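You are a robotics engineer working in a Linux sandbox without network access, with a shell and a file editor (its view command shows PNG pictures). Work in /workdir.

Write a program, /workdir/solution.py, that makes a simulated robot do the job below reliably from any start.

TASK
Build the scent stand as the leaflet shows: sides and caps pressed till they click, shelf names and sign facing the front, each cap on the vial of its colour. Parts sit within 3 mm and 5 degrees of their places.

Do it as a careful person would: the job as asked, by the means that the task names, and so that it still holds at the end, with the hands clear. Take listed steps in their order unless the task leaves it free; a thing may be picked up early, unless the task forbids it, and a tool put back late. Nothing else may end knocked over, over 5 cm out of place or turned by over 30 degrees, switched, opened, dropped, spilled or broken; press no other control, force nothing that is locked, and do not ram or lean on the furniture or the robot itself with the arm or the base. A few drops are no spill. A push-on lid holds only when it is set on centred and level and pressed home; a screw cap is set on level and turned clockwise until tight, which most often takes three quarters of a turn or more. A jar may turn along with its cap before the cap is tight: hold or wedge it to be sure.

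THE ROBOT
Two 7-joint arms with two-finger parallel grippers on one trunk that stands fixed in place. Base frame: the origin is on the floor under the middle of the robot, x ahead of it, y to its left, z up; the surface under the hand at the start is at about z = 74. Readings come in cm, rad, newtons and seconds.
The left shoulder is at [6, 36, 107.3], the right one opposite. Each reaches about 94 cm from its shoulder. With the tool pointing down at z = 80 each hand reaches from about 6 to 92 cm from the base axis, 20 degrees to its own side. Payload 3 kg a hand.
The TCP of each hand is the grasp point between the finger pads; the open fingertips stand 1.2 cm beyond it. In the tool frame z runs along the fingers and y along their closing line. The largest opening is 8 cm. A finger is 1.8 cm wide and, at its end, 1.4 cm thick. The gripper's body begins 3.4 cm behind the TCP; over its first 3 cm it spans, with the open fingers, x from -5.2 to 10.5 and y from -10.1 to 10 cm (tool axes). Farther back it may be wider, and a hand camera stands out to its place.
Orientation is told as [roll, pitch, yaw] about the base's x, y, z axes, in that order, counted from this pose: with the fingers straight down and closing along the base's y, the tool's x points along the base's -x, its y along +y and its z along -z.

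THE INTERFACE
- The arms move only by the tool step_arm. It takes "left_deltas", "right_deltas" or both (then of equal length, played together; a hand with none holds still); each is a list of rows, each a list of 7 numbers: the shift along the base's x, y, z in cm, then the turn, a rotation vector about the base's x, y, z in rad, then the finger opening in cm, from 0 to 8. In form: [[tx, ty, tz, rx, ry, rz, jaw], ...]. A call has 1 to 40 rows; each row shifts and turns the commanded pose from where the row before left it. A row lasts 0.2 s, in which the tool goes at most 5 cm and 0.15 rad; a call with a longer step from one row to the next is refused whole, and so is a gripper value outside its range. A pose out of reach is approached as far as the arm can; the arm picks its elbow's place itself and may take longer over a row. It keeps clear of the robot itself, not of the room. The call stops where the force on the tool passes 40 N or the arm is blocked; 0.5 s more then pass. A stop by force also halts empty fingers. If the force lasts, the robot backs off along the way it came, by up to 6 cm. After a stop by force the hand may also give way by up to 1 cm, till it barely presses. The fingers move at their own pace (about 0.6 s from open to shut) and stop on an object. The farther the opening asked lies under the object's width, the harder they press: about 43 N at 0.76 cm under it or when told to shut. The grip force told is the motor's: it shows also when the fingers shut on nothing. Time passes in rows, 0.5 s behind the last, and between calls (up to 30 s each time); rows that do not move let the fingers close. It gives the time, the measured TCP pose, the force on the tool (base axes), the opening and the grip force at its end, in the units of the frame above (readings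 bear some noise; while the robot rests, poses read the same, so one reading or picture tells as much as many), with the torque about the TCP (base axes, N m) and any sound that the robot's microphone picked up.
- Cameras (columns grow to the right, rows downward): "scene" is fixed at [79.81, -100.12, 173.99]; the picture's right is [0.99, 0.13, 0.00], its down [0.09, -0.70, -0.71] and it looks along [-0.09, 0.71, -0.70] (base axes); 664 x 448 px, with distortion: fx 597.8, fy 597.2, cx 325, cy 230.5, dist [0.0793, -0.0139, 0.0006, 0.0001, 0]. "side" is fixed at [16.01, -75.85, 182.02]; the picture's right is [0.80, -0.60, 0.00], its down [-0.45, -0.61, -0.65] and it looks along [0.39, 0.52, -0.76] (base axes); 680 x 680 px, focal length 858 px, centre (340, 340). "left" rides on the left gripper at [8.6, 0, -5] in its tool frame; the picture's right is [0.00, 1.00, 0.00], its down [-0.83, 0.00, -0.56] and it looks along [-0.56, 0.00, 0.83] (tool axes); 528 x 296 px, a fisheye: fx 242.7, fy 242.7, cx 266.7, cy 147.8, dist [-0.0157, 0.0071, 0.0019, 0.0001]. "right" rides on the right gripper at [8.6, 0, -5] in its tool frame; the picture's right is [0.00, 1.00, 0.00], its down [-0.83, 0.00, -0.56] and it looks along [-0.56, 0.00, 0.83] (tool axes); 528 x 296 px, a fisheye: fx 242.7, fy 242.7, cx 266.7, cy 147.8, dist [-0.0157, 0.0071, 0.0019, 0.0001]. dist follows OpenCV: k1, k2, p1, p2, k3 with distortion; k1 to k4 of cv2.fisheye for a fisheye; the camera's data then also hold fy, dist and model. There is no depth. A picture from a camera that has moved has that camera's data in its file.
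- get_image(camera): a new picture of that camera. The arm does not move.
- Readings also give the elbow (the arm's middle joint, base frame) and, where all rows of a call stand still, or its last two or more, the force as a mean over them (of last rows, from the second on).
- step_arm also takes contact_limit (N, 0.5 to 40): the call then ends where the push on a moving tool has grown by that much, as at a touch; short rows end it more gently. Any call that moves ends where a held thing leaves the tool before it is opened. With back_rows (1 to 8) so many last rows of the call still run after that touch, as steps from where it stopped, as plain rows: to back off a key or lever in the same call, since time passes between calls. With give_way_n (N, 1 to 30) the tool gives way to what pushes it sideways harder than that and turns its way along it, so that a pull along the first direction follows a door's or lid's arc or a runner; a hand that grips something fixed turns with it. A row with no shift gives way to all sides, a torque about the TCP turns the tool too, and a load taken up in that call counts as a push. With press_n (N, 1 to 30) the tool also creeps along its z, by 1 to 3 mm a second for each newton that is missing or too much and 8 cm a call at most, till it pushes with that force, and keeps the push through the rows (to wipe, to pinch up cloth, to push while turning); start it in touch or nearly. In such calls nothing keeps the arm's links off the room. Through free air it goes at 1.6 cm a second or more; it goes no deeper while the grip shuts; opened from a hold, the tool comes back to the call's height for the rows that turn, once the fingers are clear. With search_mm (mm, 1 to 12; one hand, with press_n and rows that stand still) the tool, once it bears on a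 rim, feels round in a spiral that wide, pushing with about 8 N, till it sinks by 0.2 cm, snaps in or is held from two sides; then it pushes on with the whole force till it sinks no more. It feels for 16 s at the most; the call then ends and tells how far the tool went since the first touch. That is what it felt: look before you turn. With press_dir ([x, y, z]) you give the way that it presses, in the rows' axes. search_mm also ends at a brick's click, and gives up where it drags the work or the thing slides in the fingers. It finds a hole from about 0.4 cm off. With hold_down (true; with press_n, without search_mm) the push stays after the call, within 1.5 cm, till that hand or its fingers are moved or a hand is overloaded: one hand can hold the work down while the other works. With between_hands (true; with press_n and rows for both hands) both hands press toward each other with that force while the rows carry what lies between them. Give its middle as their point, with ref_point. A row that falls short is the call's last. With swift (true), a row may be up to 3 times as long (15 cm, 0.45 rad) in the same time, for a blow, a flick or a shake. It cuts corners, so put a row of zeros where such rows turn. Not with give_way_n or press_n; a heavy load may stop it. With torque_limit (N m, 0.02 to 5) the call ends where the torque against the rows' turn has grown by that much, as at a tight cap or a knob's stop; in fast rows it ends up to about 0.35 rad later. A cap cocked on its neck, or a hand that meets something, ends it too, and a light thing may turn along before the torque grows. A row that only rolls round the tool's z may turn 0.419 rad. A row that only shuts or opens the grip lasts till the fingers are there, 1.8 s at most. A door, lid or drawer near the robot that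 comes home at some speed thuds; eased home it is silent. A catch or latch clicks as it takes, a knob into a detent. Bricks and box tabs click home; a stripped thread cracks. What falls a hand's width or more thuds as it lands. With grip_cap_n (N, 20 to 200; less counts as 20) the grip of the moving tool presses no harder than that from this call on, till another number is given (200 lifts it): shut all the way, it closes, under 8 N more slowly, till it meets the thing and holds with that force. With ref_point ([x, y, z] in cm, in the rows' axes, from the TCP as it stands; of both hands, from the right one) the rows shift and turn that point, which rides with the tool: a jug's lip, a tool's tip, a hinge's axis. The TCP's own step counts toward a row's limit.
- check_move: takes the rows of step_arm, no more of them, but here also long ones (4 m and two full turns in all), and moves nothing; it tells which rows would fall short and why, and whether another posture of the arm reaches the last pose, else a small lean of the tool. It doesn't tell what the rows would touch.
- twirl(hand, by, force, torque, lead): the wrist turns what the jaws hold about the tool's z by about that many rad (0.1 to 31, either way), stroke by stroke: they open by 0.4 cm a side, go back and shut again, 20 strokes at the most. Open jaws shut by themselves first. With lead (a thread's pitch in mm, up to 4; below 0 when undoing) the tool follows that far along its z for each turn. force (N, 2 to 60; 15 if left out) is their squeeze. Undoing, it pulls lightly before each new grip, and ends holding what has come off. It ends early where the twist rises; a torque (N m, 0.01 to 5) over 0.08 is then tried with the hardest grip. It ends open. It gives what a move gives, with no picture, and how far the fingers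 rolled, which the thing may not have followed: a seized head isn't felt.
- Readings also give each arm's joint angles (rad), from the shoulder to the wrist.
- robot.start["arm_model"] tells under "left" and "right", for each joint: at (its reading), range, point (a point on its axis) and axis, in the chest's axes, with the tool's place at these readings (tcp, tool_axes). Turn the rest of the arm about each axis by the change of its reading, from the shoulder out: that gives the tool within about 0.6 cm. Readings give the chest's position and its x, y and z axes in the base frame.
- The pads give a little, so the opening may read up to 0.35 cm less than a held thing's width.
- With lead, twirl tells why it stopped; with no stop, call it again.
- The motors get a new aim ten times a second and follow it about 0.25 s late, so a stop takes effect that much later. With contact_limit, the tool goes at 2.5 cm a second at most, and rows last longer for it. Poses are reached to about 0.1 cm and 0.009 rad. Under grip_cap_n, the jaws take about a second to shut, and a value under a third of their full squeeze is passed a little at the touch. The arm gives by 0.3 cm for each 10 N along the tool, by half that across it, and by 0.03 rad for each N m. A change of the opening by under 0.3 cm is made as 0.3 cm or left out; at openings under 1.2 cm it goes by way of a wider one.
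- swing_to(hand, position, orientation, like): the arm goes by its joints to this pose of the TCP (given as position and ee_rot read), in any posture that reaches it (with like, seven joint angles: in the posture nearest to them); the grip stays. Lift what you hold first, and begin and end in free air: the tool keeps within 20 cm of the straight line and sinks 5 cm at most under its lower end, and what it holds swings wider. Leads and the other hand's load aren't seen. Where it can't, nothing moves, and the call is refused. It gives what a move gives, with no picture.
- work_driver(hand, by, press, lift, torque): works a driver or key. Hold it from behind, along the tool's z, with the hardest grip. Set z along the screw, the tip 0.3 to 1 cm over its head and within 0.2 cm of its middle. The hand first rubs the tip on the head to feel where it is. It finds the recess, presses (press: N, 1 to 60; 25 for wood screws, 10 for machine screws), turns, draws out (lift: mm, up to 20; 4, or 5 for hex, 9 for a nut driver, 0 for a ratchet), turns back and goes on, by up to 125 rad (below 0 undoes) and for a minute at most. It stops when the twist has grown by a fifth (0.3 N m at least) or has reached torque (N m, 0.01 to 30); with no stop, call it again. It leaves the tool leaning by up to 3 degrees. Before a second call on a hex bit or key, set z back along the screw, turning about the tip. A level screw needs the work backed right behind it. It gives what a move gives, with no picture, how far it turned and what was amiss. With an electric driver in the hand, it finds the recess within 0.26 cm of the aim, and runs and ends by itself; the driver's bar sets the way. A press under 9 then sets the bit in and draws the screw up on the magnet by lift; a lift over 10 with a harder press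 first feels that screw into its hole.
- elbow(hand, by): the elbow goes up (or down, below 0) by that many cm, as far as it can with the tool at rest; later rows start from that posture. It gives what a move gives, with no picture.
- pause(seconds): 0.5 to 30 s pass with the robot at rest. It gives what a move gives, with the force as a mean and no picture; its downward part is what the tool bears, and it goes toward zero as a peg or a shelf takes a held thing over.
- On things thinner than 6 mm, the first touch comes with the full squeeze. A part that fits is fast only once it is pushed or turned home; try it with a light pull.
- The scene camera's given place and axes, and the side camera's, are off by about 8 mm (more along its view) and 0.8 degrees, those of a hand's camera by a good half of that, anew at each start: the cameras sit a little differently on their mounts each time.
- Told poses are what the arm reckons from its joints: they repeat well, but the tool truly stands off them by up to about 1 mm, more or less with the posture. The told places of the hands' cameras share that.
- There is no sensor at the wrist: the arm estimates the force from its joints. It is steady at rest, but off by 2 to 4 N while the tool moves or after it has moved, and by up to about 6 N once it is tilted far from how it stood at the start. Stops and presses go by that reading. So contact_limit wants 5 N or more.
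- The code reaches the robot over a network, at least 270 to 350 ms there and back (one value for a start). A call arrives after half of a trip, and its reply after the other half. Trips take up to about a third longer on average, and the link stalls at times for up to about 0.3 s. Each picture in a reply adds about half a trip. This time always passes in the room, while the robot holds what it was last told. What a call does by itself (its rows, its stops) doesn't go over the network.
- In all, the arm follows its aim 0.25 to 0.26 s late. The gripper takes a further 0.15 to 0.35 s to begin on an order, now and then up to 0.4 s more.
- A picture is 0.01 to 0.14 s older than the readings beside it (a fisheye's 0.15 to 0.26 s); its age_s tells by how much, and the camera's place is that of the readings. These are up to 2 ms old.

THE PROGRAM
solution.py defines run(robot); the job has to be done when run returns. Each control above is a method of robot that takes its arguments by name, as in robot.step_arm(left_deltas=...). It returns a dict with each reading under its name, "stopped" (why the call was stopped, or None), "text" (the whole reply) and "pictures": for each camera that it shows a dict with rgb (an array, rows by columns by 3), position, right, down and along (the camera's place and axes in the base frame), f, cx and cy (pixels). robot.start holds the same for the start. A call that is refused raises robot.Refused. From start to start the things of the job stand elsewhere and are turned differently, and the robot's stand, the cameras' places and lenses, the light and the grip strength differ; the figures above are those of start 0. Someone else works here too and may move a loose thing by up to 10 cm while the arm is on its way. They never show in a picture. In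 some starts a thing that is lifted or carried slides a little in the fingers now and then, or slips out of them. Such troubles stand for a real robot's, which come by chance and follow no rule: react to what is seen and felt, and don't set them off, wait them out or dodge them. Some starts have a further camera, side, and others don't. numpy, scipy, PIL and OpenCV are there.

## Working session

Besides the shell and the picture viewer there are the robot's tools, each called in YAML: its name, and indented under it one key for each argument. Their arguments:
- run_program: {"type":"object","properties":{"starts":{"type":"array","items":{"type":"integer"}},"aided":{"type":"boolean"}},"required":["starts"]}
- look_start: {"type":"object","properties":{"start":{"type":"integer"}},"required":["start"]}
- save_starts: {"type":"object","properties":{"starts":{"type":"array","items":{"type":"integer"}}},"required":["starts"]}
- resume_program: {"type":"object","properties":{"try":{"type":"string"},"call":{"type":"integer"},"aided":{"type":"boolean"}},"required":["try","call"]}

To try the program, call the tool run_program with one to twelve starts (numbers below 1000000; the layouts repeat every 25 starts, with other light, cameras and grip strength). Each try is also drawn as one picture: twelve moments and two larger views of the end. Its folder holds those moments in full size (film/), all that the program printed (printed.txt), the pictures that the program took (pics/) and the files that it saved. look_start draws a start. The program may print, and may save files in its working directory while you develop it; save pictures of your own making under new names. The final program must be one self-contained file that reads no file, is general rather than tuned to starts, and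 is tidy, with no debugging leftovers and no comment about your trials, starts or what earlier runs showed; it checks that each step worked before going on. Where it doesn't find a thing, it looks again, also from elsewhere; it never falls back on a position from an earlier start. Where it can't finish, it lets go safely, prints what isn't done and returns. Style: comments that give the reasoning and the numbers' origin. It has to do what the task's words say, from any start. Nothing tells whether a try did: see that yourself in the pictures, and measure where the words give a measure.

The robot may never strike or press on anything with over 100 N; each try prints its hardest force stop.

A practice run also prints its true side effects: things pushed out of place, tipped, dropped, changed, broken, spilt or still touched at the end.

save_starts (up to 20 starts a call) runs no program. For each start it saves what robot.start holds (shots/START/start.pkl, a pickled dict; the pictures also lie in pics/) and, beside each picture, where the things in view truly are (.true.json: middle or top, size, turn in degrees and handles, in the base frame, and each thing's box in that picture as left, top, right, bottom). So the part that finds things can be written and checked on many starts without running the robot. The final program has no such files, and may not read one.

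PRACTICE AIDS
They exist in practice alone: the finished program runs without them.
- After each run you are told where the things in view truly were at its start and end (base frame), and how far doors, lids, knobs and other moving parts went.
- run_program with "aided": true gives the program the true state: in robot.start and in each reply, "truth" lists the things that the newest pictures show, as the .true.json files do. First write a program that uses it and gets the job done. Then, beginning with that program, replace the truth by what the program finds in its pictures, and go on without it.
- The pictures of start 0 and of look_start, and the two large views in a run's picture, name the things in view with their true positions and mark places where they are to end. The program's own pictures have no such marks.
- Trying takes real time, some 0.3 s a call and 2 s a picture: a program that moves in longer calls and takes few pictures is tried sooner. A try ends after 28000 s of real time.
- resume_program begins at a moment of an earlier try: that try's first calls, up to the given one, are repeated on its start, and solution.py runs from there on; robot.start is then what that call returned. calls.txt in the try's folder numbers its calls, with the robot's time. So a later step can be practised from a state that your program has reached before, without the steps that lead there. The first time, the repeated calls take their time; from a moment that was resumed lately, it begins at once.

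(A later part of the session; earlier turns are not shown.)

```bash
cd /workdir && cat src/60_planner.py
```

```text
# ---------------------------------------------------------------------------
# Planning: which hand takes a part how, and the way there
# ---------------------------------------------------------------------------

class Relief:
    """The height of the highest thing over each spot.  What clears it can also come straight down."""

    STEP = 0.2
    TILE = lattice((-0.3, -0.3, 0), (0.3, 0.3, 0), 1)  # fills the space between skin samples

    def __init__(self, room, things):
        size = np.round((AREA[1] - AREA[0]) / self.STEP).astype(int) + 1
        heights = np.zeros(size, np.float32)
        solids = []
        for thing in things:
            if np.abs(thing.pose[2, :3]).max() > 0.99:
                solids += [apply(thing.pose, corners) for corners in thing.shape.hulls]
            else:  # it slopes
                solids += list(apply(thing.pose, thing.shape.skin)[:, None] + self.TILE)
        for solid in sorted(solids, key=lambda solid: solid[:, 2].max()):
            outline = np.round((solid[:, :2] - AREA[0]) / self.STEP).astype(np.int32)[:, ::-1]
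            cv2.fillConvexPoly(heights, cv2.convexHull(outline), float(solid[:, 2].max()))
        clutter = cv2.resize(np.float32(room.clutter), tuple(size[::-1]), interpolation=cv2.INTER_NEAREST)
        self.grown = {0: np.maximum(heights, clutter * (clutter > TABLE))}

    def cells(self, points):
        cells = np.clip(((points[..., :2] - AREA[0]) / self.STEP + 0.5).astype(int), 0, np.array(self.grown[0].shape) - 1)
        return cells[..., 0], cells[..., 1]

    def shortfall(self, points, margin):
        """How far each set of points must rise to keep `margin` beside things and half of it above them."""
        if margin not in self.grown:
            width = 2 * int(np.ceil(margin / self.STEP - 0.3)) + 1
            disc = cv2.getStructuringElement(cv2.MORPH_ELLIPSE, (width, width))
            self.grown[margin] = cv2.dilate(self.grown[0], disc) + margin / 2
        return (self.grown[margin][self.cells(points)] - points[..., 2]).max(axis=-1)

    def room_for(self, points, margins):
        """For each set of points, the share of the margins that it keeps."""
        kept = np.ones(len(points), bool)
        share = np.zeros(len(points))
        for margin in margins:
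            kept[kept] = self.shortfall(points[kept], margin) < 0
            share += kept / len(margins)
        return share

    def distance_to(self, height):
        """For each spot, how far it is from anything that reaches above a height."""
        return ndimage.distance_transform_edt(self.grown[0] <= height) * self.STEP


# For each arm and grip: the best tool pose; its score, which is the tightest of its margins, below 0 if there
# is no such pose and 1 if all are ample; and its merit, which also tells ample ones apart.
Stances = namedtuple('Stances', 'tools scores merits')
# An arm takes a part with a grip at the tool pose `pick` and brings the tool to `place`, and so the part to
# `goal`.  If there is a `second` grip, the other hand takes it over there.
Plan = namedtuple('Plan', 'score arm grip pick place goal second', defaults=(None, None))


class Planner:
    FINGER_MARGINS = (0.15, 0.35, 0.55)       # the fingers' shape is known well,
    BODY_MARGINS = (0.2, 0.4, 0.6, 1.0, 1.6)  # the body's and the forearm's less so
    TRAVEL_MARGIN = 3.0
    TRAVEL_FLOOR = TABLE + VIAL_HEIGHT + 1  # clears a vial that someone has moved into the way
    STEEPEST = 56  # degrees from the vertical; beyond it the gripper's body meets the table
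    STAGE = np.array([[30, -40], [70, 40]])  # where parts may be set down: both hands reach most of it
    MEETING = np.array([50, 0, 115])         # where parts change hands: a gripper's width above the finished stand

    def __init__(self, arms, room):
        self.arms, self.room = arms, room
        self.shunned = []  # tool poses at which something went wrong

    def stances(self, thing, others, grips):
        spins = np.array([pose(axes=about('z', spin)) for spin in (range(0, 360, 15) if thing.round else [0])])
        tools = thing.pose @ spins @ np.array([grip.tool for grip in grips])[:, None]
        tilt = tilt_of(-tools[..., :3, 2])
        # The fingers close level, as far as the part lets them: a round one always does, to within half a spin.
        worth = (tilt < self.STEEPEST) & (np.abs(tools[..., 2, 1]) < (0.13 if thing.round else 0.63))
        eases, rooms = np.full((2, len(self.arms), *worth.shape), -1.0)
        for ease, arm in zip(eases, self.arms):
            ease[worth] = np.minimum(arm.ease(tools[worth]), arm.ease(tools[worth] + pose(5 * UP, np.zeros((3, 3)))))
        worth &= eases.max(axis=0) > 0
        openings = np.array([grip.opening for grip in grips])[:, None]
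        around, with_thing = Relief(self.room, others), Relief(self.room, others + [thing])
        for opening in np.unique(openings[worth.any(axis=1)]):
            these = worth & (openings == opening)
            fingers, body = carried(tools[these], finger_points(opening)), carried(tools[these], BODY_POINTS)
            share = np.minimum(around.room_for(fingers, self.FINGER_MARGINS), with_thing.room_for(body, self.BODY_MARGINS))
            rooms[:, these] = share * (fingers[..., 2].min(axis=1) > TABLE + 0.17) * (body[..., 2].min(axis=1) > TABLE + 0.3)
        for room, ease, arm in zip(rooms, eases, self.arms):
            these = (room > 0) & (ease > 0)
            forearm = arm.forearm_points(tools[these], arm.SWAY)
            share = with_thing.room_for(forearm, self.BODY_MARGINS) * (forearm[..., 2].min(axis=1) > TABLE + 1)
            room[these] = np.minimum(room[these], share)
        scores = np.minimum(np.minimum(eases, 1), rooms)
        merits = np.where(scores > 0, scores + 0.1 * np.minimum(eases, 2) + 0.1 * rooms - 0.3 * (tilt / 60) ** 2, -np.inf)
        for shunned in self.shunned:  # what is in the way there may be unknown, so another stance is tried first
            merits -= 0.6 * ((np.linalg.norm((tools - shunned)[..., :2, 3], axis=-1) < 3)
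                             & (np.linalg.norm((tools - shunned)[..., :3, :3], axis=(-2, -1)) < 0.7))
        best = (*np.indices(merits.shape[:2]), merits.argmax(axis=2))
        return Stances(tools[best[1:]], scores[best], merits[best])

    def join(self, grips, picks, places, goal):
        """The best plan in which one arm keeps one grip from pick to place, or None."""
        scores = np.minimum(picks.scores, places.scores)
        if scores.max(initial=0) <= 0:
            return None
        merits = scores + picks.merits + places.merits - [2 * grip.flaw for grip in grips]
        best = np.unravel_index(merits.argmax(), merits.shape)
        return Plan(scores[best], self.arms[best[0]], grips[best[1]], picks.tools[best], places.tools[best], goal)

    def homeward(self, thing, others):
        """A function that gives the best plan from any pose of a thing to its home; only firm grips will do."""
        grips = [grip for grip in grips_for(thing.at(thing.home)) if grip.flaw < 0.8]
        places = self.stances(thing.at(thing.home), others, grips)
        if places.scores.max() <= 0:
            return lambda start: None
        grips, places = self.feasible(grips, places)
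        return lambda start: self.join(grips, self.stances(thing.at(start), others, grips), places, thing.home)

    @staticmethod
    def feasible(grips, stances):
        kept = np.flatnonzero(stances.scores.max(axis=0) > 0)
        return [grips[k] for k in kept], Stances(*(values[:, kept] for values in stances))

    def picks(self, thing, others):
        """The grips with which a thing can be taken where it is, and their stances."""
        grips = grips_for(thing)
        return self.feasible(grips, self.stances(thing, others, grips))

    def holding(self, arm):
        """The same for a thing that an arm holds already.  The fingertips may touch down just before it does."""
        scores = np.array([[1 if other is arm else -np.inf] for other in self.arms])
        return [arm.grip._replace(tool=backed(inverse(arm.hold), 0.3))], Stances(np.array([[arm.aim]] * 2), scores, scores)

    def staging(self, thing, others, grips, picks, axes=np.eye(3), others_then=None):
        """The best plan to set a thing down on a free spot, resting as in `axes`; or None.

        With `others_then`, it must be able to go home from there among those things.
        """
        rest = resting(thing.shape, axes)
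        if not any(tilt_of(-rest[:3, :3] @ grip.tool[:3, 2]) < self.STEEPEST or thing.round for grip in grips):
            return None
        relief = Relief(self.room, others + (others_then or []) + [thing])
        yaws = [0] if thing.round and rest[2, 2] > 0.9 else range(0, 360, 45)
        spots = np.array([pose(spot, about('z', yaw)) @ rest for spot in plane(self.STAGE, 0, 2.5).reshape(-1, 3) for yaw in yaws])
        feet = carried(spots, thing.shape.skin[::7])
        free, open_air = (relief.distance_to(height)[relief.cells(feet)].min(axis=1) for height in (TABLE, TABLE + 5))
        fits = (free > 2) & self.room.over_table(feet, 4).all(axis=1)
        # Roomy spots first, and of those the ones in front of the robot and near the thing's home.
        cost = (np.linalg.norm(spots[:, :2, 3] - (thing.home[:2, 3] + (40, 0)) / 2, axis=1) / 4
                - np.minimum(free, 5) - np.minimum(open_air, 12) / 2)
        onward = others_then and self.homeward(thing, others_then)
        best = None
        for count, spot in enumerate(spots[fits][np.argsort(cost[fits])][:200:3]):
            legs = [self.join(grips, picks, self.stances(thing.at(spot), others, grips), spot)]
            legs += [onward(spot)] if onward and legs[0] else []
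            if all(legs) and (best is None or min(leg.score for leg in legs) > best.score):
                best = legs[0]._replace(score=min(leg.score for leg in legs))
            if best and best.score > 0.75 - 0.02 * count:  # the longer the search, the less is asked
                break
        return best

    def over_open_table(self, arm, things):
        """A tool pose, pointing down, over the spot within an arm's reach that is farthest from everything."""
        relief, spots = Relief(self.room, things), plane(self.STAGE, TABLE + 10, 2.5).reshape(-1, 3)
        tools = np.array([pose(spot, FINGERS_DOWN) for spot in spots])
        usable = (arm.ease(tools) > 0.5) * self.room.over_table(spots, 10)
        return tools[np.argmax(usable * relief.distance_to(TABLE)[relief.cells(spots)])]

    def hand_over(self, thing, grips, picks):
        """The best plan to pass a thing to the other hand so that this can stand it upright; or None."""
        if not grips:
            return None
        upright = resting(thing.shape, np.eye(3))
        seconds = [grip._replace(tool=pose(axes=about('z', spin)) @ grip.tool) for grip in plain_grips(thing.shape)
                   if tilt_of(-grip.tool[:3, 2]) < 41 and abs(grip.tool[2, 1]) < 0.1
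                   and apply(upright @ grip.tool, finger_points(grip.opening))[:, 2].min() > TABLE + 0.2
                   and apply(upright @ grip.tool, BODY_POINTS)[:, 2].min() > TABLE + 1
                   for spin in (range(0, 360, 15) if thing.round else [0])]
        firsts = np.argwhere(picks.scores > 0)
        tools = inverse(thing.pose) @ picks.tools[tuple(firsts.T)]
        facing = -tools[:, :3, 2] @ np.array([grip.tool[:3, 2] for grip in seconds]).T
        merits = ((picks.merits[tuple(firsts.T)] - [grips[k].flaw for k in firsts[:, 1]])[:, None]
                  - [grip.flaw + (tilt_of(-grip.tool[:3, 2]) / 60) ** 2 for grip in seconds] + np.minimum(facing, 0.6))
        pairs = np.argwhere(facing > 0.15)  # hands less than 100 degrees apart bring the forearms too near
        # Neighbouring pairs fail alike, so chance spreads the trials, the better pairs tending to come first.
        order = np.argsort(-merits[tuple(pairs.T)] - np.random.default_rng(0).gumbel(0, 0.12, len(pairs)))
        for first, second in pairs[order[:1500]]:
            (arm, index), grip = firsts[first], seconds[second]
            hands = (tools[first], grips[index]), (grip.tool, grip)
            if all(self.apart(*one, other[1], [backed(other[0], by) for by in (0, 2, 5, 10)]) for one, other in (hands, hands[::-1])):
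                goal = self.meeting(thing, self.arms[::1 - 2 * arm], hands)
                if goal is not None:
                    return Plan(picks.scores[arm, index], self.arms[arm], grips[index], picks.tools[arm, index],
                                goal @ tools[first], goal, grip)
        return None

    @staticmethod
    def apart(tool, grip, other_grip, other_tools):
        """Whether an open gripper, at each of `other_tools`, keeps clear of one that is shut with `grip` at `tool`."""
        frames = inverse(tool) @ np.array(other_tools)
        # Both arms are good to 0.1 cm; the bodies' shapes are known less well than the fingers'.
        for points, margin in ((finger_points(other_grip.opening), 0.3), (BODY_POINTS, 1.0)):
            points = carried(frames, points)
            if any(box_distance(points, *box).min() < max(margin, least)
                   for boxes, least in ((finger_boxes(grip.width), 0), (BODY_BOXES, 0.7)) for box in boxes):
                return False
        return True

    def meeting(self, thing, arms, hands):
        """The pose in which two arms best hold a thing between them, each coming from its own side; or None."""
        goals = np.tile(np.eye(4), (1500, 1, 1))
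        goals[:, :3, :3] = Rotation.random(len(goals), 0).as_matrix()
        goals[:, :3, 3] = self.MEETING - goals[:, :3, :3] @ thing.shape.middle
        merits = np.min([np.minimum(arm.ease(goals @ tool), -3 * arm.sign * (goals @ tool)[:, 1, 2] - 1)
                         for arm, (tool, _) in zip(arms, hands)], axis=0)
        for goal in goals[np.argsort(-merits)[:min(6, np.sum(merits > 0.4))]]:
            ways = [arm.way_out(goal @ tool) for arm, (tool, _) in zip(arms, hands)]
            if all(arm.ease(way).min() > 0.3 and self.apart(goal @ other[0], other[1], own[1], way)
                   for arm, way, own, other in zip(arms, ways, hands, hands[::-1])):
                return goal
        return None

    @staticmethod
    def bulk(arm, tools, load=np.zeros((0, 3)), opening=8.0):
        """Points of gripper, load and forearm, for each of an array of tool poses on the way."""
        return np.hstack([carried(tools, np.vstack([BODY_POINTS, finger_points(opening), load])),
                          arm.forearm_points(tools, arm.STRAY)])

    def route(self, arm, goal, things, load):
        """Waypoints that take the tool over everything to `goal`, or to as near above it as is clear.

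        Where a leaning tool would straighten the wrist on the way, it is carried pointing down.
        """
        relief, at, routes = Relief(self.room, things), arm.way(arm.aim, goal)[0], []
        for fractions in ((), (0.5,), (0.2, 0.8)):
            stops = [pose(tool[:3, 3], turn(swing_between(tool[:3, 2], -UP)) @ tool[:3, :3]) for tool in map(at, fractions)]
            waypoints, ease = [arm.aim], 0
            for stop in stops + [goal]:
                corners, tools = self.leg(arm, waypoints[-1], stop, relief, load)
                waypoints, ease = waypoints + corners, min(ease, arm.ease(tools).min())
            if ease > -0.1:
                return waypoints
            routes.append((ease - 0.1 * len(stops), waypoints))
        return max(routes, key=lambda route: route[0])[1]

    def leg(self, arm, start, end, relief, load):
        """The corners of a taut string over all that is in the way, and the poses along it."""
        tools = np.array(list(map(arm.way(start, end)[0], np.linspace(0, 1, 41))))
        points = self.bulk(arm, tools, load, arm.jaw)
        rise = np.maximum(relief.shortfall(points, self.TRAVEL_MARGIN), self.TRAVEL_FLOOR - points[..., 2].min(axis=1))
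        heights = tools[:, 2, 3] + np.maximum(rise, 0)
        corners = [0]
        while corners[-1] < len(tools) - 1:
            rest = heights[corners[-1] + 1:] - heights[corners[-1]]
            slopes = rest / np.arange(1, len(rest) + 1)
            corners.append(corners[-1] + 1 + np.flatnonzero(slopes > slopes.max() - 0.03)[-1])
        tools[:, 2, 3] = np.interp(range(len(tools)), corners, heights[corners])
        return list(tools[corners]), tools

    def viewpoint(self, points, things, arms, distances, normal, unlike):
        """The arm and tool pose that see some points best: near, unhidden, and face on to `normal`; or None.

        The view is kept apart from the earlier views in `unlike`.
        """
        middle, relief = points.mean(axis=0), Relief(self.room, things)
        best = 0, None
        for arm in arms:
            tools = np.array([arm.looking(middle - distance * tool_axes(heading, lean) @ arm.sight, heading, lean)
                              for heading in range(0, 360, 20) for lean in (-25, -10, 5, 20) for distance in distances])
            tools = tools[arm.ease(tools) > 0.5]
            bulk = self.bulk(arm, tools)
            for tool in tools[(relief.shortfall(bulk, self.TRAVEL_MARGIN) < 0) & (bulk[..., 2].min(axis=1) > self.TRAVEL_FLOOR)]:
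                eye = apply(tool, arm.told_mount[:3, 3])
                merit = (1 if normal is None else unit(eye - middle) @ normal) / np.linalg.norm(eye - middle)
                for view in unlike:
                    merit *= min(1, np.linalg.norm(turn_between(view.tool, tool)) / 1.8 + 0.05)
                if merit > best[0]:
                    merit *= 0.05 + 0.95 * unhidden(eye, points, things).mean() ** 2
                    best = max(best, (merit, (arm, tool)), key=lambda option: option[0])
        return best[1]
```

```bash
cd /workdir && cat src/70_scene.py
```

```text
# ---------------------------------------------------------------------------
# Keeping track of the scene
# ---------------------------------------------------------------------------

def area_around(point, reach):
    return np.clip(point[:2] + [[-reach], [reach]], *AREA)


class Scene:
    """The things on the table, and the moves that the arms make to look at them."""

    # Camera place, heading and lean for the left hand; the right hand's are their mirror images.
    # Together they see all of AREA from above, and its middle from four sides.
    SURVEY = (((50, 22, 118), 0, -22), ((40, 2, 104), 10, 8), ((64, -6, 106), 75, -8),
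              ((62, 42, 108), -70, -2), ((80, 12, 112), -165, -12))
    # Qualities of a pose: worth a nearer look; better than any wrong thing gets; as good as a plain view gives.
    LIKELY, FOUND, SURE = 0.15, 0.3, 0.55
    NEAR_SLACK = (0.4, 0.4, 0.08, 0.002, 0.002, 0.03)  # told tool heights are off by up to 0.1 cm
    NEAR_REACHES = (12, 7, 4, 3)

    def __init__(self, robot):
        self.link = Link(robot)
        self.arms = [Arm(self.link, side) for side in ('right', 'left')]
        self.board, self.parts = make_kit()
        self.rack = Thing('rack', rack_shape())
        self.room = self.planner = None

    def things(self, *without):
        return [thing for thing in [self.board, self.rack] + self.parts if thing.pose is not None and thing not in without]

    @property
    def stand(self):
        return [thing for thing in self.things() if thing.mounted]

    @property
    def loads(self):
        return [arm.load for arm in self.arms]

    def other(self, arm):
        return self.arms[arm is self.arms[0]]

    def move(self, arm, *waypoints, **options):
        """Move the tool and what it holds; any stop on the way is trouble."""
        stopped = arm.go(*waypoints, **options)
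        arm.take_bearings()
        if arm.load:
            arm.load.pose = arm.aim @ arm.hold
            arm.check_load(stopped)
        if stopped:
            raise Trouble(f'the {arm.side} arm {stopped}')

    def fly(self, arm, goal):
        """Go over everything to `goal`, or to as near above it as is clear."""
        load = np.zeros((0, 3))
        if arm.load:  # it may slide down in the fingers unnoticed
            load = np.vstack([apply(shifted(arm.hold, sag * UP), arm.load.shape.skin) for sag in (0, 1.5)])
        if self.planner:
            waypoints = self.planner.route(arm, goal, self.things(*self.loads), load)
        else:  # nothing is known of the table yet: keep well above it
            waypoints = [shifted(arm.aim, max(0, 106 - arm.aim[2, 3]) * UP), goal]
        self.move(arm, *waypoints, pace=0.7 if arm.load else 1)

    def park(self, arm):
        if np.linalg.norm(arm.aim[:3, 3] - arm.parking[:3, 3]) > 1:
            self.fly(arm, arm.parking)

    def travel(self, arm, goal):
        """Fly, once the other arm has made way."""
        self.park(self.other(arm))
        self.fly(arm, goal)

    def look(self, arm):
        picture = self.link.robot.get_image(camera=arm.side)['pictures'][arm.side]
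        return View(arm, picture, arm.pose, arm.reading('opening'))

    def look_from(self, arm, tool):
        arm.jaw = 8.0
        self.travel(arm, tool)
        return self.look(arm)

    def look_at(self, points, distances, count, arms=None, normal=None, unlike=()):
        """Up to `count` views of some points, from different sides."""
        views, arms = [], [arm for arm in arms or self.arms if not arm.load]
        for _ in range(count):
            viewpoint = self.planner.viewpoint(points, self.things(), arms, distances, normal, [*unlike, *views])
            views += [self.look_from(*viewpoint)] if viewpoint else []
        return views

    def overview(self):
        """Views of the whole table."""
        return [self.look_from(arm, arm.looking(np.multiply(eye, (1, arm.sign, 1)), heading * arm.sign, lean))
                for arm in self.arms if not arm.load for eye, heading, lean in self.SURVEY]

    def find(self, thing, views, area=AREA):
        """Search the views for a thing that stands upright; give the quality.  One that is not found has no pose."""
        found, where = search(thing, views, self.room, self.things(thing), area, pose(TABLE * UP))
        thing.pose = where if found > self.FOUND else None
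        return found * (found > self.FOUND)

    def survey(self):
        """Find the whole kit, and learn how the hand cameras sit on their mounts."""
        views = self.overview()
        self.room = Room(views)
        # The large flat parts come first: the cameras' first correction rests on them.  Those that are
        # not sure yet are searched for again with the corrected cameras.
        planks = [self.board] + [part for part in self.parts if part.kind == 'shelf']
        unsure = [thing for thing in planks if self.find(thing, views) < self.SURE]
        self.calibrate(views)
        for thing in unsure:
            self.find(thing, views)
        # The sides stand in a rack, and are found more surely together with it.
        loaded = Thing('rack', rack_shape(loaded=True))
        if self.find(loaded, views):
            self.rack.pose = loaded.pose
            # The side next to the board is taken first, so that it is out of the way of the other.
            places = [loaded.pose @ pose((x, 0, RACK_HEIGHT)) for x in (-RACK_SLOT_X, RACK_SLOT_X)]
            for side, place in zip(self.parts, sorted(places, key=lambda place: place[1, 3])):
                side.pose = place
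        for part in self.parts:
            if part.pose is None:
                self.find(part, views)
        self.calibrate(views)
        self.room.carve(views, self.things())
        self.planner = Planner(self.arms, self.room)
        for thing in [self.board] + self.parts:
            if thing.pose is None:
                self.seek(thing, views)
        # Near views from all sides tell a camera's offset from that of the things it sees.
        near = [view for arm in self.arms for view in self.look_at(self.board.middle[None] + UP, (20, 24), 3, [arm])]
        self.calibrate(views + near)
        for thing in self.things():
            if thing.shape.mark and not thing.round:
                self.tell_faces(thing, views + near, 'z')
        self.calibrate(views + near)
        self.room.carve(near, self.things())

    def calibrate(self, views):
        bodies = [Body([thing], ON_TABLE) for thing in self.things()]
        fit(views, bodies, self.things(), (8, 6, 4, 3, 2.5), calibrate=True)

    def tell_faces(self, thing, views, axes):
        """Most parts have the same outline when turned over about one of `axes`: their marks tell the true way."""
        ways, more = [thing.at(way) for way in flips(thing, axes)], []
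        normal, ink, blank, _ = thing.shape.mark
        for attempt in range(5):
            evidence = np.array([mark_evidence(way, views + more, self.things()) for way in ways])
            order = np.argsort(-evidence, kind='stable')
            if evidence[order[0]] - evidence[order[1]] > 1.5 or attempt == 4:
                break
            way = ways[order[attempt % 2]]
            more += self.look_at(apply(way.pose, np.vstack([ink, blank])[::5]), (20, 25, 31), 1,
                                 normal=way.pose[:3, :3] @ normal, unlike=more[:-1])
        thing.pose = ways[order[0]].pose

    def seek(self, thing, views, last=None):
        """Find a thing, however it lies: in these views around its `last` pose, else in new ones of the whole table."""
        hints = [] if last is None else [last] + [thing.home] * bool(thing.bearers)
        others = self.things(thing)
        for everywhere in (False, True):
            views = views + self.overview() if everywhere else views
            area = AREA if everywhere or last is None else area_around(apply(last, thing.shape.middle), 22)
            found, where = search_fallen(thing, views, self.room, others, area, hints)
            if found > self.LIKELY and (found < self.SURE or everywhere):
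                thing.pose = where
                skin, reach = apply(where, thing.shape.skin), thing.shape.radius
                views = views + self.look_at(skin[::9], (20 + reach, 26 + reach), 3)
                found, where = search_fallen(thing, views[-5:], self.room, others, area_around(thing.middle, reach + 4), [where])
            thing.pose = where if found > self.FOUND else None
            if found > self.FOUND:
                if thing.shape.mark:
                    self.tell_faces(thing, views, 'xyz')
                return
        raise Trouble(f'the {thing.name} is not to be found')

    def refit(self, things, views):
        """Let the views correct where things that move as one stand; tell whether they are there at all."""
        body, before = Body(things, self.NEAR_SLACK), [thing.pose for thing in things]
        fit(views, [body], self.things(), self.NEAR_REACHES)
        # What is there meets two thirds of its edges or more, what is not meets a fifth by chance.
        there = body.support > 0.5 and body.weakest > 0.3
        for thing, old in zip(things, before):
            thing.pose = thing.pose if there else old
        return there

    def is_there(self, thing, views):
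        """False if the views show a thing's place without it; an empty place has a quality of up to 0.2."""
        return (shown_share(thing, views, self.things()) < 0.1
                or quality(thing.at(thing.pose), views, self.things(thing), np.repeat([0.1, 0.02], 3), (3, 2.5)) > 0.25)

    def follow_stand(self, views):
        """Correct where the stand is.  If it was moved, its uppermost plank shows where to; it does not turn round."""
        if self.refit(self.stand, views):
            return
        top = [thing for thing in self.stand if thing.kind in ('board', 'shelf')][-1]
        found, where = search(top, views, self.room, self.things(*self.stand), area_around(top.middle, 25), top.pose)
        if found > self.LIKELY:
            motion = max((way @ inverse(top.pose) for way in flips(top.at(where), 'z')), key=lambda motion: motion[0, 0])
            for thing in self.stand:
                thing.pose = motion @ thing.pose
        if not self.refit(self.stand, views):
            raise Trouble('the stand is not to be found')

    def review(self, centre, lost=()):
        """Look at a place from four sides, check all that should be there, and seek what is not, or is `lost`."""
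        last = {thing: thing.pose for thing in lost}
        for thing in last:
            thing.pose = None
        views = self.look_at(np.r_[centre[:2], TABLE + 3] + lattice((-8, -8, 0), (8, 8, 0), 4), (32, 38), 4)
        near = [thing for thing in self.things(*self.loads) if np.linalg.norm((thing.middle - centre)[:2]) < 22]
        if self.board in near:
            self.follow_stand(views)
        for thing in reversed(near):
            # Board and sides were checked as one.  A capped vial shows little of itself, but its cap shows well.
            vouched = [self.board] + [part.bearers[0] if part.round else part for part in self.stand if part.clicks]
            if thing not in vouched and not self.is_there(thing, views):
                last[thing], thing.pose, thing.mounted = thing.pose, None, False
        for thing, old in last.items():
            if thing is self.rack:  # only an obstacle, so it is not worth a longer search
                self.find(thing, views, area_around(old[:3, 3], 22))
            else:
                self.seek(thing, views, old)
        self.room.carve(views, self.things())
```

```bash
cd /workdir && cat src/80_job.py; cat resume.txt; cat exp/trace.py
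```

```text
# ---------------------------------------------------------------------------
# Handling the parts
# ---------------------------------------------------------------------------

class Hands(Scene):
    """Taking, setting down and mounting one part; each step checks itself and raises Trouble if it failed."""

    HOVER = 6.0  # a part is looked at from at least this far above its grip
    PRESS = 30   # N; the most that the robot's own press gives
    SEATED = 0.5  # cm; a part that is not home lies at least twice this off it, on a peg or a rim

    def __init__(self, robot):
        super().__init__(robot)
        self.subject = None  # the part that is being handled

    def approach(self, arm, tool, height):
        """Bring the tool to at least `height` above a pose, in the posture that was planned for it."""
        self.travel(arm, shifted(tool, height * UP))
        arm.lift_elbow()

    def hover_over(self, thing, arm, grip, tool):
        """Bring the fingers over a thing, look at it, and give `tool` corrected by what is seen."""
        self.subject, believed, arm.jaw = thing, thing.pose, grip.opening
        self.approach(arm, tool, self.HOVER)
        if not self.refit([thing], [self.look(arm)]):
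            raise Trouble(f'the {thing.name} is not where it was')
        thing.pose[2, 3] = (thing.pose[2, 3] + believed[2, 3]) / 2  # one view from above tells heights poorly
        return thing.pose @ inverse(believed) @ tool

    def descend(self, arm, tool, to):
        """Move level till over a tool pose, then down to `to` cm above it."""
        self.move(arm, shifted(tool, max(to, arm.aim[2, 3] - tool[2, 3]) * UP), shifted(tool, to * UP), pace=0.3)

    def take(self, thing, plan):
        arm, tool = plan.arm, self.hover_over(thing, plan.arm, plan.grip, plan.pick)
        near = shifted(tool, 2.5 * unit(UP - tool[2, 1] * tool[:3, 1]))  # the last bit goes along the pads
        self.descend(arm, near, self.HOVER - 2.5)
        self.move(arm, near, tool, pace=0.3, contact_limit=Arm.TOUCH)
        self.shut(arm, thing, plan.grip, tool)
        try:
            self.move(arm, shifted(arm.aim, 2.5 * UP), pace=0.25)
            gripped = thing.pose
            self.see_load(arm)
            if thing.gap_to(gripped) > 0.9:
                raise Trouble(f'the {thing.name} has slid in the fingers')
        except Trouble:  # here it can still go back to where it came from
            if arm.load:
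                self.lower(arm)
            raise

    def shut(self, arm, thing, grip, tool):
        # Shut at full speed, a finger would strike the part; steps of 0.45 cm make the touch gentle.
        opening = arm.set_jaw(*(grip.width + np.array([0.9, 0.45, 0])), 0)
        if not -0.7 < opening - grip.width < 0.4:  # the pads give
            arm.set_jaw(max(grip.opening, opening))
            raise Trouble(f'the fingers missed the {thing.name}')
        off = (inverse(arm.pose) @ tool)[:3, 3] * (1, 0, 1)  # along y the fingers have centred it
        arm.load, arm.hold, arm.grip = thing, pose(off) @ inverse(tool) @ thing.pose, grip

    def let_go(self, arm):
        arm.load = None
        arm.set_jaw(arm.grip.opening)
        self.rise(arm)

    def lower(self, arm):
        """Let a load down till it touches something, and let go of it."""
        arm.feel(shifted(arm.aim, (TABLE + FINGERTIP - arm.aim[2, 3]) * UP))
        arm.load.pose = arm.pose @ arm.hold
        self.let_go(arm)

    def rise(self, arm):
        arm.relax()
        self.move(arm, shifted(arm.aim, self.HOVER * UP), pace=0.3)

    def see_load(self, arm):
        """Correct the pose in which an arm holds its load; give the view, and whether the load was recognised."""
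        view = self.look(arm)
        arm.load.pose = view.tool @ arm.hold
        arm.load.pose, support = held_pose(arm.load, view, self.things(arm.load))
        arm.hold = inverse(view.tool) @ arm.load.pose
        return view, support > 0.33

    def aimed(self, arm, goal):
        """The tool pose that brings what the arm holds to `goal`; a round thing keeps its spin."""
        if arm.load.round:
            goal = goal @ pose(axes=about('z', heading_of((inverse(goal) @ arm.aim @ arm.hold)[:3, 0])))
        return goal @ inverse(arm.hold)

    def set_down(self, plan):
        arm, thing = plan.arm, plan.arm.load
        self.approach(arm, plan.place, 3)
        self.see_load(arm)
        tool = self.aimed(arm, plan.goal)
        self.descend(arm, tool, 3)
        arm.feel(shifted(tool, -0.3 * UP))
        thing.pose = tool @ arm.hold
        self.let_go(arm)
        if not self.refit([thing], [self.look(arm)]):
            raise Trouble(f'the {thing.name} did not stay where it was set down')

    def put_away(self, arm):
        """Set down what an arm holds: upright if the grip allows that, else as it hangs from the fingers."""
        thing, others = arm.load, self.things(arm.load)
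        for axes, others_then in ((np.eye(3), others), (FINGERS_DOWN @ arm.hold[:3, :3], None)):
            plan = self.planner.staging(thing, others, *self.planner.holding(arm), axes, others_then)
            if plan:
                return self.set_down(plan)
        self.travel(arm, self.planner.over_open_table(arm, others))
        self.lower(arm)
        raise Trouble(f'the {thing.name} had to be put down anyhow')

    def hand_over(self, plan):
        """Pass a part to the other hand, which stands it upright."""
        giver, taker, thing = plan.arm, self.other(plan.arm), plan.arm.load
        self.travel(giver, plan.place)
        self.see_load(giver)
        tool, taker.jaw = thing.pose @ plan.second.tool, plan.second.opening
        way = taker.way_out(tool)
        self.fly(taker, way[-1])
        try:
            self.move(taker, way[0], backed(tool, 4), pace=0.5)
            self.move(taker, tool, pace=0.3, contact_limit=Arm.TOUCH)
            self.shut(taker, thing, plan.second, tool)
            giver.load = None
            giver.set_jaw(plan.grip.opening)
        finally:  # whichever hand is empty has to leave the way it came
            empty = giver if taker.load else taker
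            self.move(empty, backed(empty.aim, 4), *empty.way_out(empty.aim)[[0, -1]], pace=0.4)
        self.put_away(taker)

    def line_up(self, arm):
        """Bring what an arm holds just above its home, by sight; give the tool pose that has it home."""
        part = arm.load
        for _ in range(3):
            view, recognised = self.see_load(arm)
            if not recognised:
                raise Trouble(f'the {part.name} has shifted in the fingers')
            if not self.refit(self.stand, [view]):
                raise Trouble('the stand is not where it was')
            if part.round:  # a vial has 0.1 cm of play in its pocket, a shelf a little less on its pegs
                fit([view], [Body(part.bearers, (0.08, 0.08, 0.03, 0.002, 0.002, 0.005))], self.things(), (4, 3))
            tool = self.aimed(arm, part.home)
            error = np.linalg.norm((tool - arm.aim)[:2, 3]) + 10 * np.linalg.norm(turn_between(arm.aim, tool))
            self.descend(arm, tool, part.depth + 1.5)
            if error < 0.5:  # a larger correction is worth a look of its own
                break
        return tool

    def insert(self, plan):
        arm, part, clicks = plan.arm, plan.arm.load, self.link.clicks
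        self.approach(arm, plan.place, part.depth + 2)
        tool = self.line_up(arm)

        def short():
            part.pose = arm.pose @ arm.hold
            arm.check_load()
            return arm.pose[2, 3] - tool[2, 3]

        # While it presses, the tool gives way sideways: else the tight fits jam.
        arm.feel(shifted(tool, -0.1 * UP))
        arm.press(8, 6, give_way_n=2)
        if short() > 0.6 * part.depth:  # it bears on the rim
            arm.press(10, 6, search_mm=4)
        if not -0.8 < short() < 0.6 * part.depth:
            raise Trouble(f'the {part.name} did not go in')
        if self.link.clicks == clicks if part.clicks else short() > 0.2:  # a shelf may bind on its pegs
            arm.press(self.PRESS, 12, give_way_n=2)
        part.pose = part.home
        self.let_go(arm)
        view, seen = self.look(arm), part.at(part.home)
        self.refit(self.stand + [part], [view])
        body = Body([seen], np.repeat([0.3, 0.03], 3))
        fit([view], [body], self.things(part) + [seen], (8, 4, 3))
        if part.clicks and self.link.clicks > clicks:
            part.mounted = True
        elif body.support < 0.5 or seen.gap_to(part.home) > self.SEATED:
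            raise Trouble(f'the {part.name} does not sit in its place')
        else:
            part.mounted = not part.clicks

    def push_home(self, part):
        """Push a part that sits in its place with the fingertips till it clicks."""
        pushes, clicks = pushes_for(part), self.link.clicks
        stances = self.planner.stances(part, self.things(part), pushes)
        plan = self.planner.join(pushes, stances, stances, part.home)
        if not plan:
            raise Trouble(f'no hand can get at the {part.name} to press it')
        arm, tool = plan.arm, self.hover_over(part, plan.arm, plan.grip, plan.pick)
        self.descend(arm, tool, 3)
        arm.feel(shifted(tool, -0.1 * UP))
        arm.press(self.PRESS, 10, give_way_n=2)
        for _ in range(6):  # 0.1 cm more adds about 3 N, till the robot's own limit of 40 N stops it
            if self.link.clicks > clicks or arm.step([[0, 0, -0.1, 0, 0, 0, 0]])['stopped']:
                break
        arm.relax()
        self.rise(arm)
        part.pushes += 1
        # What has borne the hardest push twice can only have clicked before, unheard among other noises.
        if self.link.clicks > clicks or part.pushes >= 2:
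            part.pose, part.mounted = part.home, True


# ---------------------------------------------------------------------------
# The job
# ---------------------------------------------------------------------------

class Job(Hands):
    ATTEMPTS = 8  # at one step
    STEPS = 7     # for one part: it may have to be cleared of others, stood up, brought nearer, mounted and pushed
    FAIR = 0.35   # a plan that scores less is worth looking for a detour

    @property
    def undone(self):
        return [part for part in self.parts if not part.mounted]

    def make_room(self, part):
        """Set a part aside if the growing stand would put it out of the gripper's reach."""
        earlier = self.parts[:self.parts.index(part)]
        others, then = self.things(part), self.things(part, *earlier) + [thing.at(thing.home) for thing in earlier]
        now, later = (self.planner.picks(part, things) for things in (others, then))
        if later[1].scores.max(initial=0) < min(0.5, now[1].scores.max(initial=0)):
            plan = self.planner.staging(part, others, *now, others_then=then)
            if plan:
                self.take(part, plan)
                self.set_down(plan)

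    def best_plan(self, part):
        """A plan that takes a part home; or else one that stands it where such a plan is to be had."""
        others = self.things(part)
        plan = self.planner.homeward(part, others)(part.pose) if part.upright else None
        if plan and plan.score > self.FAIR:
            return plan, self.insert
        picks = self.planner.picks(part, others)
        detour = self.planner.staging(part, others, *picks, others_then=others)
        if plan and not (detour and detour.score > plan.score + 0.15):
            return plan, self.insert
        passing = None if detour and (part.upright or detour.score > 0.5) else self.planner.hand_over(part, *picks)
        if passing and not (detour and detour.score > passing.score):
            return passing, self.hand_over
        return detour, self.set_down

    def clear_around(self, part):
        """No hand can do anything with a part where it lies: move it, or a loose neighbour, into the open."""
        def gap(thing):
            return part.shape.distance(apply(inverse(part.pose) @ thing.pose, thing.shape.skin)).min()

        for thing in sorted((thing for thing in self.undone if gap(thing) < 10), key=gap):
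            others = self.things(thing)
            plan = self.planner.staging(thing, others, *self.planner.picks(thing, others), thing.pose[:3, :3])
            if plan:
                self.take(thing, plan)
                return self.set_down(plan)
        raise Trouble(f'no hand can get at the {part.name}')

    def advance(self):
        """Bring the first part that is not mounted one step nearer to it."""
        part = self.subject = self.undone[0]
        if part.gap_to(part.home) < self.SEATED * (1 + part.clicks):
            if part.clicks:
                return self.push_home(part)
            part.pose, part.mounted = part.home, True
            return None
        (plan, finish), fallen = self.best_plan(part), not part.upright
        if not plan:
            return self.clear_around(part)
        self.take(part, plan)
        finish(plan)
        if fallen:  # it may have lain on the mark that tells its faces apart
            self.review(part.middle, [part])
        return None

    def clear_hands(self):
        """Park both arms.  A wrist may have wound itself up: rows can't undo that, a swing in free air can."""
        for arm in self.arms:
            try:
                arm.relax()
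                self.park(arm)
            except Trouble:
                with suppress(Trouble):
                    arm.go(shifted(arm.aim, 15 * UP), pace=0.4)
        for arm in self.arms:
            with suppress(Trouble):
                arm.swing(arm.parking, arm.usual_joints)

    def recover(self):
        """After trouble: get the hands clear, see anew where things are, and set down what is still held."""
        if not self.planner:
            return self.clear_hands()
        self.planner.shunned += [arm.aim for arm in self.arms]
        subject = self.subject or self.board
        centre = self.board.middle if subject.pose is None else subject.middle
        self.clear_hands()
        self.review(centre, [thing for thing in self.undone if thing.pose is None or thing is subject and thing not in self.loads])
        for arm in self.arms:
            if arm.load:
                self.put_away(arm)
        return None

    def persist(self, step, *arguments):
        """Do a step, and after trouble set things right and do it again."""
        for attempt in range(self.ATTEMPTS):
            try:
                if attempt:
                    self.recover()
                return step(*arguments)
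            except Trouble:
                if attempt == self.ATTEMPTS - 1:
                    raise
        return None

    def prepare(self):
        self.persist(self.survey)
        for part in self.parts:
            self.persist(self.make_room, part)

    def build(self):
        """Mount the parts in the leaflet's order, then look the stand over; what is amiss is mounted again."""
        steps = Counter()
        while self.undone:
            part = self.undone[0]
            steps[part] += 1
            if steps[part] > self.STEPS:
                raise Trouble(f'the {part.name} would not go to its place')
            self.persist(self.advance)
            if not self.undone:
                self.subject = None
                self.persist(self.review, self.board.middle)

    def leave(self):
        """End with nothing in the hands and both away from the table."""
        for arm in self.arms * self.ATTEMPTS:
            with suppress(Trouble):
                if arm.load:
                    self.put_away(arm)
        self.clear_hands()


def run(robot):
    job = Job(robot)
    try:
        job.prepare()
        job.build()
    except Trouble as trouble:
        print(f'Not finished: {trouble}.  Not in place: {", ".join(part.name for part in job.undone) or "nothing known"}.')
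    finally:
        job.leave()
/workdir/runs/019_start3/ck260.pkl


# ======================= development tracing (not part of the final program) =======================
import pickle, time, traceback, re, os
_log=open('log.txt','w',buffering=1); _S={'job':None,'n':0,'calls':0,'troubles':[]}
_FAULTS=eval(open('/workdir/faults.txt').read()) if os.path.exists('/workdir/faults.txt') else {}
def _say(*a):
    t=_S["job"].link.readings.get("t",0) if _S["job"] else 0
    print('%6.1f c%d'%(t,_S['calls']),*a,file=_log)
def _f(x,n=2): return '['+' '.join('%.*f'%(n,v) for v in np.ravel(x))+']'
def _hl(T): return 'h%.0f l%.0f'%(heading_of(np.cross(T[:3,1],UP)),np.degrees(np.arcsin(np.clip(-T[2,0],-1,1))))
_call=Link.call
def _tcall(self,control,**a):
    _S['calls']+=1; side='left' if 'left_deltas' in a or a.get('hand')=='left' else 'right'
    try: r=_call(self,control,**a)
    except Trouble as e: _say('    REFUSED',control,str(e)[:200]); raise
    opts={k:v for k,v in a.items() if 'deltas' not in k and k not in('press_dir','position','orientation','like')}; heard=re.findall(r'heard:[^\n]*',r['text']); rows=np.array(a.get(side+'_deltas',[[0]*7]))
    q=r[side+'_joint angles']; odd=abs(q[4])>1.9 or q[5]<-0.1 or 'short' in r['text']
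    _S.setdefault('joints',[]).append((_S['calls'],side,r[side+'_position'],r[side+'_ee_rot'],q,r[side+'_elbow']))
    if opts or r['stopped'] or heard or odd or not rows[:,:6].any():
        _say('    ',side[0],opts or '',_f(r[side+'_position']),'F',_f(r[side+'_contact_force'],1),'open',r[side+'_opening'],(r['stopped'] or '').replace('the force on the tool','F').split(';')[0][:110],*heard,*re.findall(r'went since[^\n]*',r['text']),*(['Q'+_f(q)]+re.findall(r'[^\n]*short[^\n]*',r['text']))*odd)
    return r
Link.call=_tcall
def _overlay(v,things,scale=2):
    im=cv2.resize(v.rgb*(0.6+0.4*v.usable[...,None]).astype(np.float32),None,fx=scale,fy=scale,interpolation=cv2.INTER_CUBIC)
    P,N,I=v.edge_samples(things)
    if len(P):
        off,w=v.edge_offsets(P,N,2.5)
        for u,o,ww in zip((v.project(P)+.5)*scale-.5,off,w): cv2.circle(im,(int(round(u[0])),int(round(u[1]))),1,(0,255,0) if abs(o)<1 and ww>.1 else (255,0,255),-1)
    return np.ascontiguousarray(np.clip(im,0,255).astype(np.uint8)[:,:,::-1])
_look=Scene.look
def _tlook(self,arm):
    _S['calls']+=1; robot=self.link.robot
    class Spy:
        def get_image(s,**k): r=robot.get_image(**k); _S['truth']=r.get('truth'); return r
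    self.link.robot=Spy()
    try: v=_look(self,arm)
    finally: self.link.robot=robot
    v.number=_S['calls']
    _S.setdefault('looks',{})[v.number]=dict(side=arm.side,tool=v.tool,aim=arm.aim,opening=arm.reading('opening'),mount=arm.told_mount@arm.mount,poses={t.name:t.pose.copy() for t in self.things()},mounted=[t.name for t in self.stand],load=arm.load and arm.load.name,hold=arm.hold,truth=_S['truth'])
    return v
Scene.look=_tlook
_fit=fit
def fit(views,bodies,things,reaches,calibrate=False):
    _fit(views,bodies,things,reaches,calibrate)
    if not calibrate and views and not _S.get('quiet'):
        v=views[-1]; _say('   fit',v.number,*['%s%s %s %s s%.2f/%.2f n%d'%(b.things[0].name,'+'*(len(b.things)>1),_f(b.moved[:3]),_f(np.degrees(b.moved[3:]),1),b.support,b.weakest,b.samples) for b in bodies])
        cv2.imwrite('fit%03d.jpg'%v.number,_overlay(v,things),[1,88])
def _quietly(f,*a,**k):
    was=_S.get('quiet'); _S['quiet']=True
    try: return f(*a,**k)
    finally: _S['quiet']=was
def _traced_search(f):
    def g(thing,views,*a,**k):
        q,P=_quietly(f,thing,views,*a,**k)
        if not _S.get('quiet') and (q<.5 or _S['job'].planner): _say('  search',thing.name,'%.2f'%q,P is not None and _f(thing.at(P).middle,1)+' up'+_f(P[2,:3],1),'views',[v.number for v in views][-6:])
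        return q,P
    return g
search=_traced_search(search); search_fallen=_traced_search(search_fallen)
_quality=quality
def quality(thing,*a):
    P=thing.pose; q=_quietly(_quality,thing,*a)
    if not _S.get('quiet'): _S.setdefault('checks',[]).append('%s %.2f/%.2f'%(thing.name,q,thing.gap_to(P)))
    return q
_hp=held_pose
def held_pose(thing,view,things):
    P0=thing.pose; P,s=_quietly(_hp,thing,view,things)
    M=inverse(view.tool)@P@inverse(P0)@view.tool
    _say('   held',view.number,thing.name,_f(M[:3,3]),_f(np.degrees(turn_between(np.eye(4),M)),1),'s%.2f'%s)
    cv2.imwrite('held%03d.jpg'%view.number,_overlay(view,[t for t in things if t is not thing]+[thing.at(P)]),[1,88])
    return P,s
_mc=mark_evidence
def mark_evidence(thing,*a):
    r=_mc(thing,*a); _S.setdefault('mc',{}).setdefault(thing.name,[]).append('%.1f'%r); return r
def _wrap(cls,name):
    f=getattr(cls,name)
    def g(self,*a,**k):
        d=[x.name if isinstance(x,Thing) else '%s %.2f %s > %s grip%s%s'%(x.arm.side,x.score,_hl(x.pick),_hl(x.place),_f(x.grip.tool[:3,3],1),_f(x.goal[:3,3],0)) if isinstance(x,Plan) else '' for x in a]
        _say(name,*d); mc=_S['mc']={}
        try: return f(self,*a,**k)
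        except Trouble as e:
            if not getattr(e,'said',0): e.said=1; _say('!!',name,e); _S['troubles'].append('c%d %s: %s'%(_S['calls'],name,str(e)[-50:]))
            raise
        finally:
            if _S.get('checks'): _say('  checks',', '.join(_S.pop('checks')))
            if mc and name in('survey','seek'): _say('  marks',mc)
            if name=='survey': _say([_f(as_values(a.mount),3) for a in self.arms]); _say({t.name:_f(t.middle[:2],1)+'%.0f'%heading_of(t.pose[:3,0]) for t in self.things()})
    setattr(cls,name,g)
for _n in 'survey take set_down insert seek push_home hand_over review recover put_away clear_around leave'.split(): _wrap(Job,_n)
_fly=Scene.fly
def _tfly(self,arm,goal):
    fault=arm.load and _FAULTS.get(_S['key'],{}).pop(arm.load.name,None)
    if fault:  # practice only: let the part fall, to try the recovery
        how=pose(arm.aim[:3,3]+fault[:3],turn(fault[3:])@arm.aim[:3,:3]); self.move(arm,shifted(arm.aim,fault[2]*UP),how); _say('  FAULT',arm.load.name)
        arm.set_jaw(arm.grip.width+1.5); arm.set_jaw(0); arm.check_load()
    return _fly(self,arm,goal)
Scene.fly=_tfly
def _state(j): return dict(things=[(t.pose,t.mounted,t.pushes) for t in [j.board,j.rack]+j.parts],room=vars(j.room),arms=[(a.mount,a.aim,a.jaw,a.strained) for a in j.arms],start=_S['start'],calls=_S['calls'])
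_advance=Job.advance
def _tadvance(self,*a):
    if not any(self.loads): pickle.dump(_state(self),open('ck%03d.pkl'%_S['calls'],'wb'))
    return _advance(self,*a)
Job.advance=_tadvance
_init=Job.__init__
class _Proxy:
    def __init__(s,robot,start): s._r=robot; s.start=start
    def __getattr__(s,k): return getattr(s._r,k)
def _tinit(self,robot):
    _S['job']=None; ck=None
    if 'arm_model' not in robot.start or robot.start['t']>0: ck=pickle.load(open(open('/workdir/resume.txt').read().strip(),'rb'))
    _S['start']=ck['start'] if ck else {**robot.start,'pictures':{k:{a:b for a,b in p.items() if a!='rgb'} for k,p in robot.start['pictures'].items()}}
    _S['key']=round(_S['start']['left_position'][0],1); _say('key',_S['key'])
    _init(self,_Proxy(robot,_S['start']) if ck else robot); _S['job']=self
    if ck:
        _S['calls']=ck['calls']; self.room=Room.__new__(Room); vars(self.room).update(ck['room']); self.planner=Planner(self.arms,self.room); self.prepare=lambda:None
        self.link.readings=robot.start if 'left_position' in robot.start else robot.pause(seconds=0.5)
        for t,st in zip([self.board,self.rack]+self.parts,ck['things']): t.pose,t.mounted,t.pushes=st
        for a,st in zip(self.arms,ck['arms']): a.mount,a.aim,a.jaw,a.strained=st
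Job.__init__=_tinit
if os.path.exists('/workdir/script.py'): exec(open('/workdir/script.py').read())
_run=run
def run(robot):
    t0=time.time()
    try: _run(robot)
    except Exception: _say(traceback.format_exc()); print(traceback.format_exc().strip().split('\n')[-1][-80:])
    finally:
        j=_S['job']; pickle.dump(dict(looks=_S.get('looks'),joints=_S.get('joints'),clutter=j.room and j.room.clutter,inland=j.room and j.room.inland),open('looks.pkl','wb'))
        _say('real %.0f s'%(time.time()-t0),'mounted',sum(p.mounted for p in j.parts),_S['troubles'])
```

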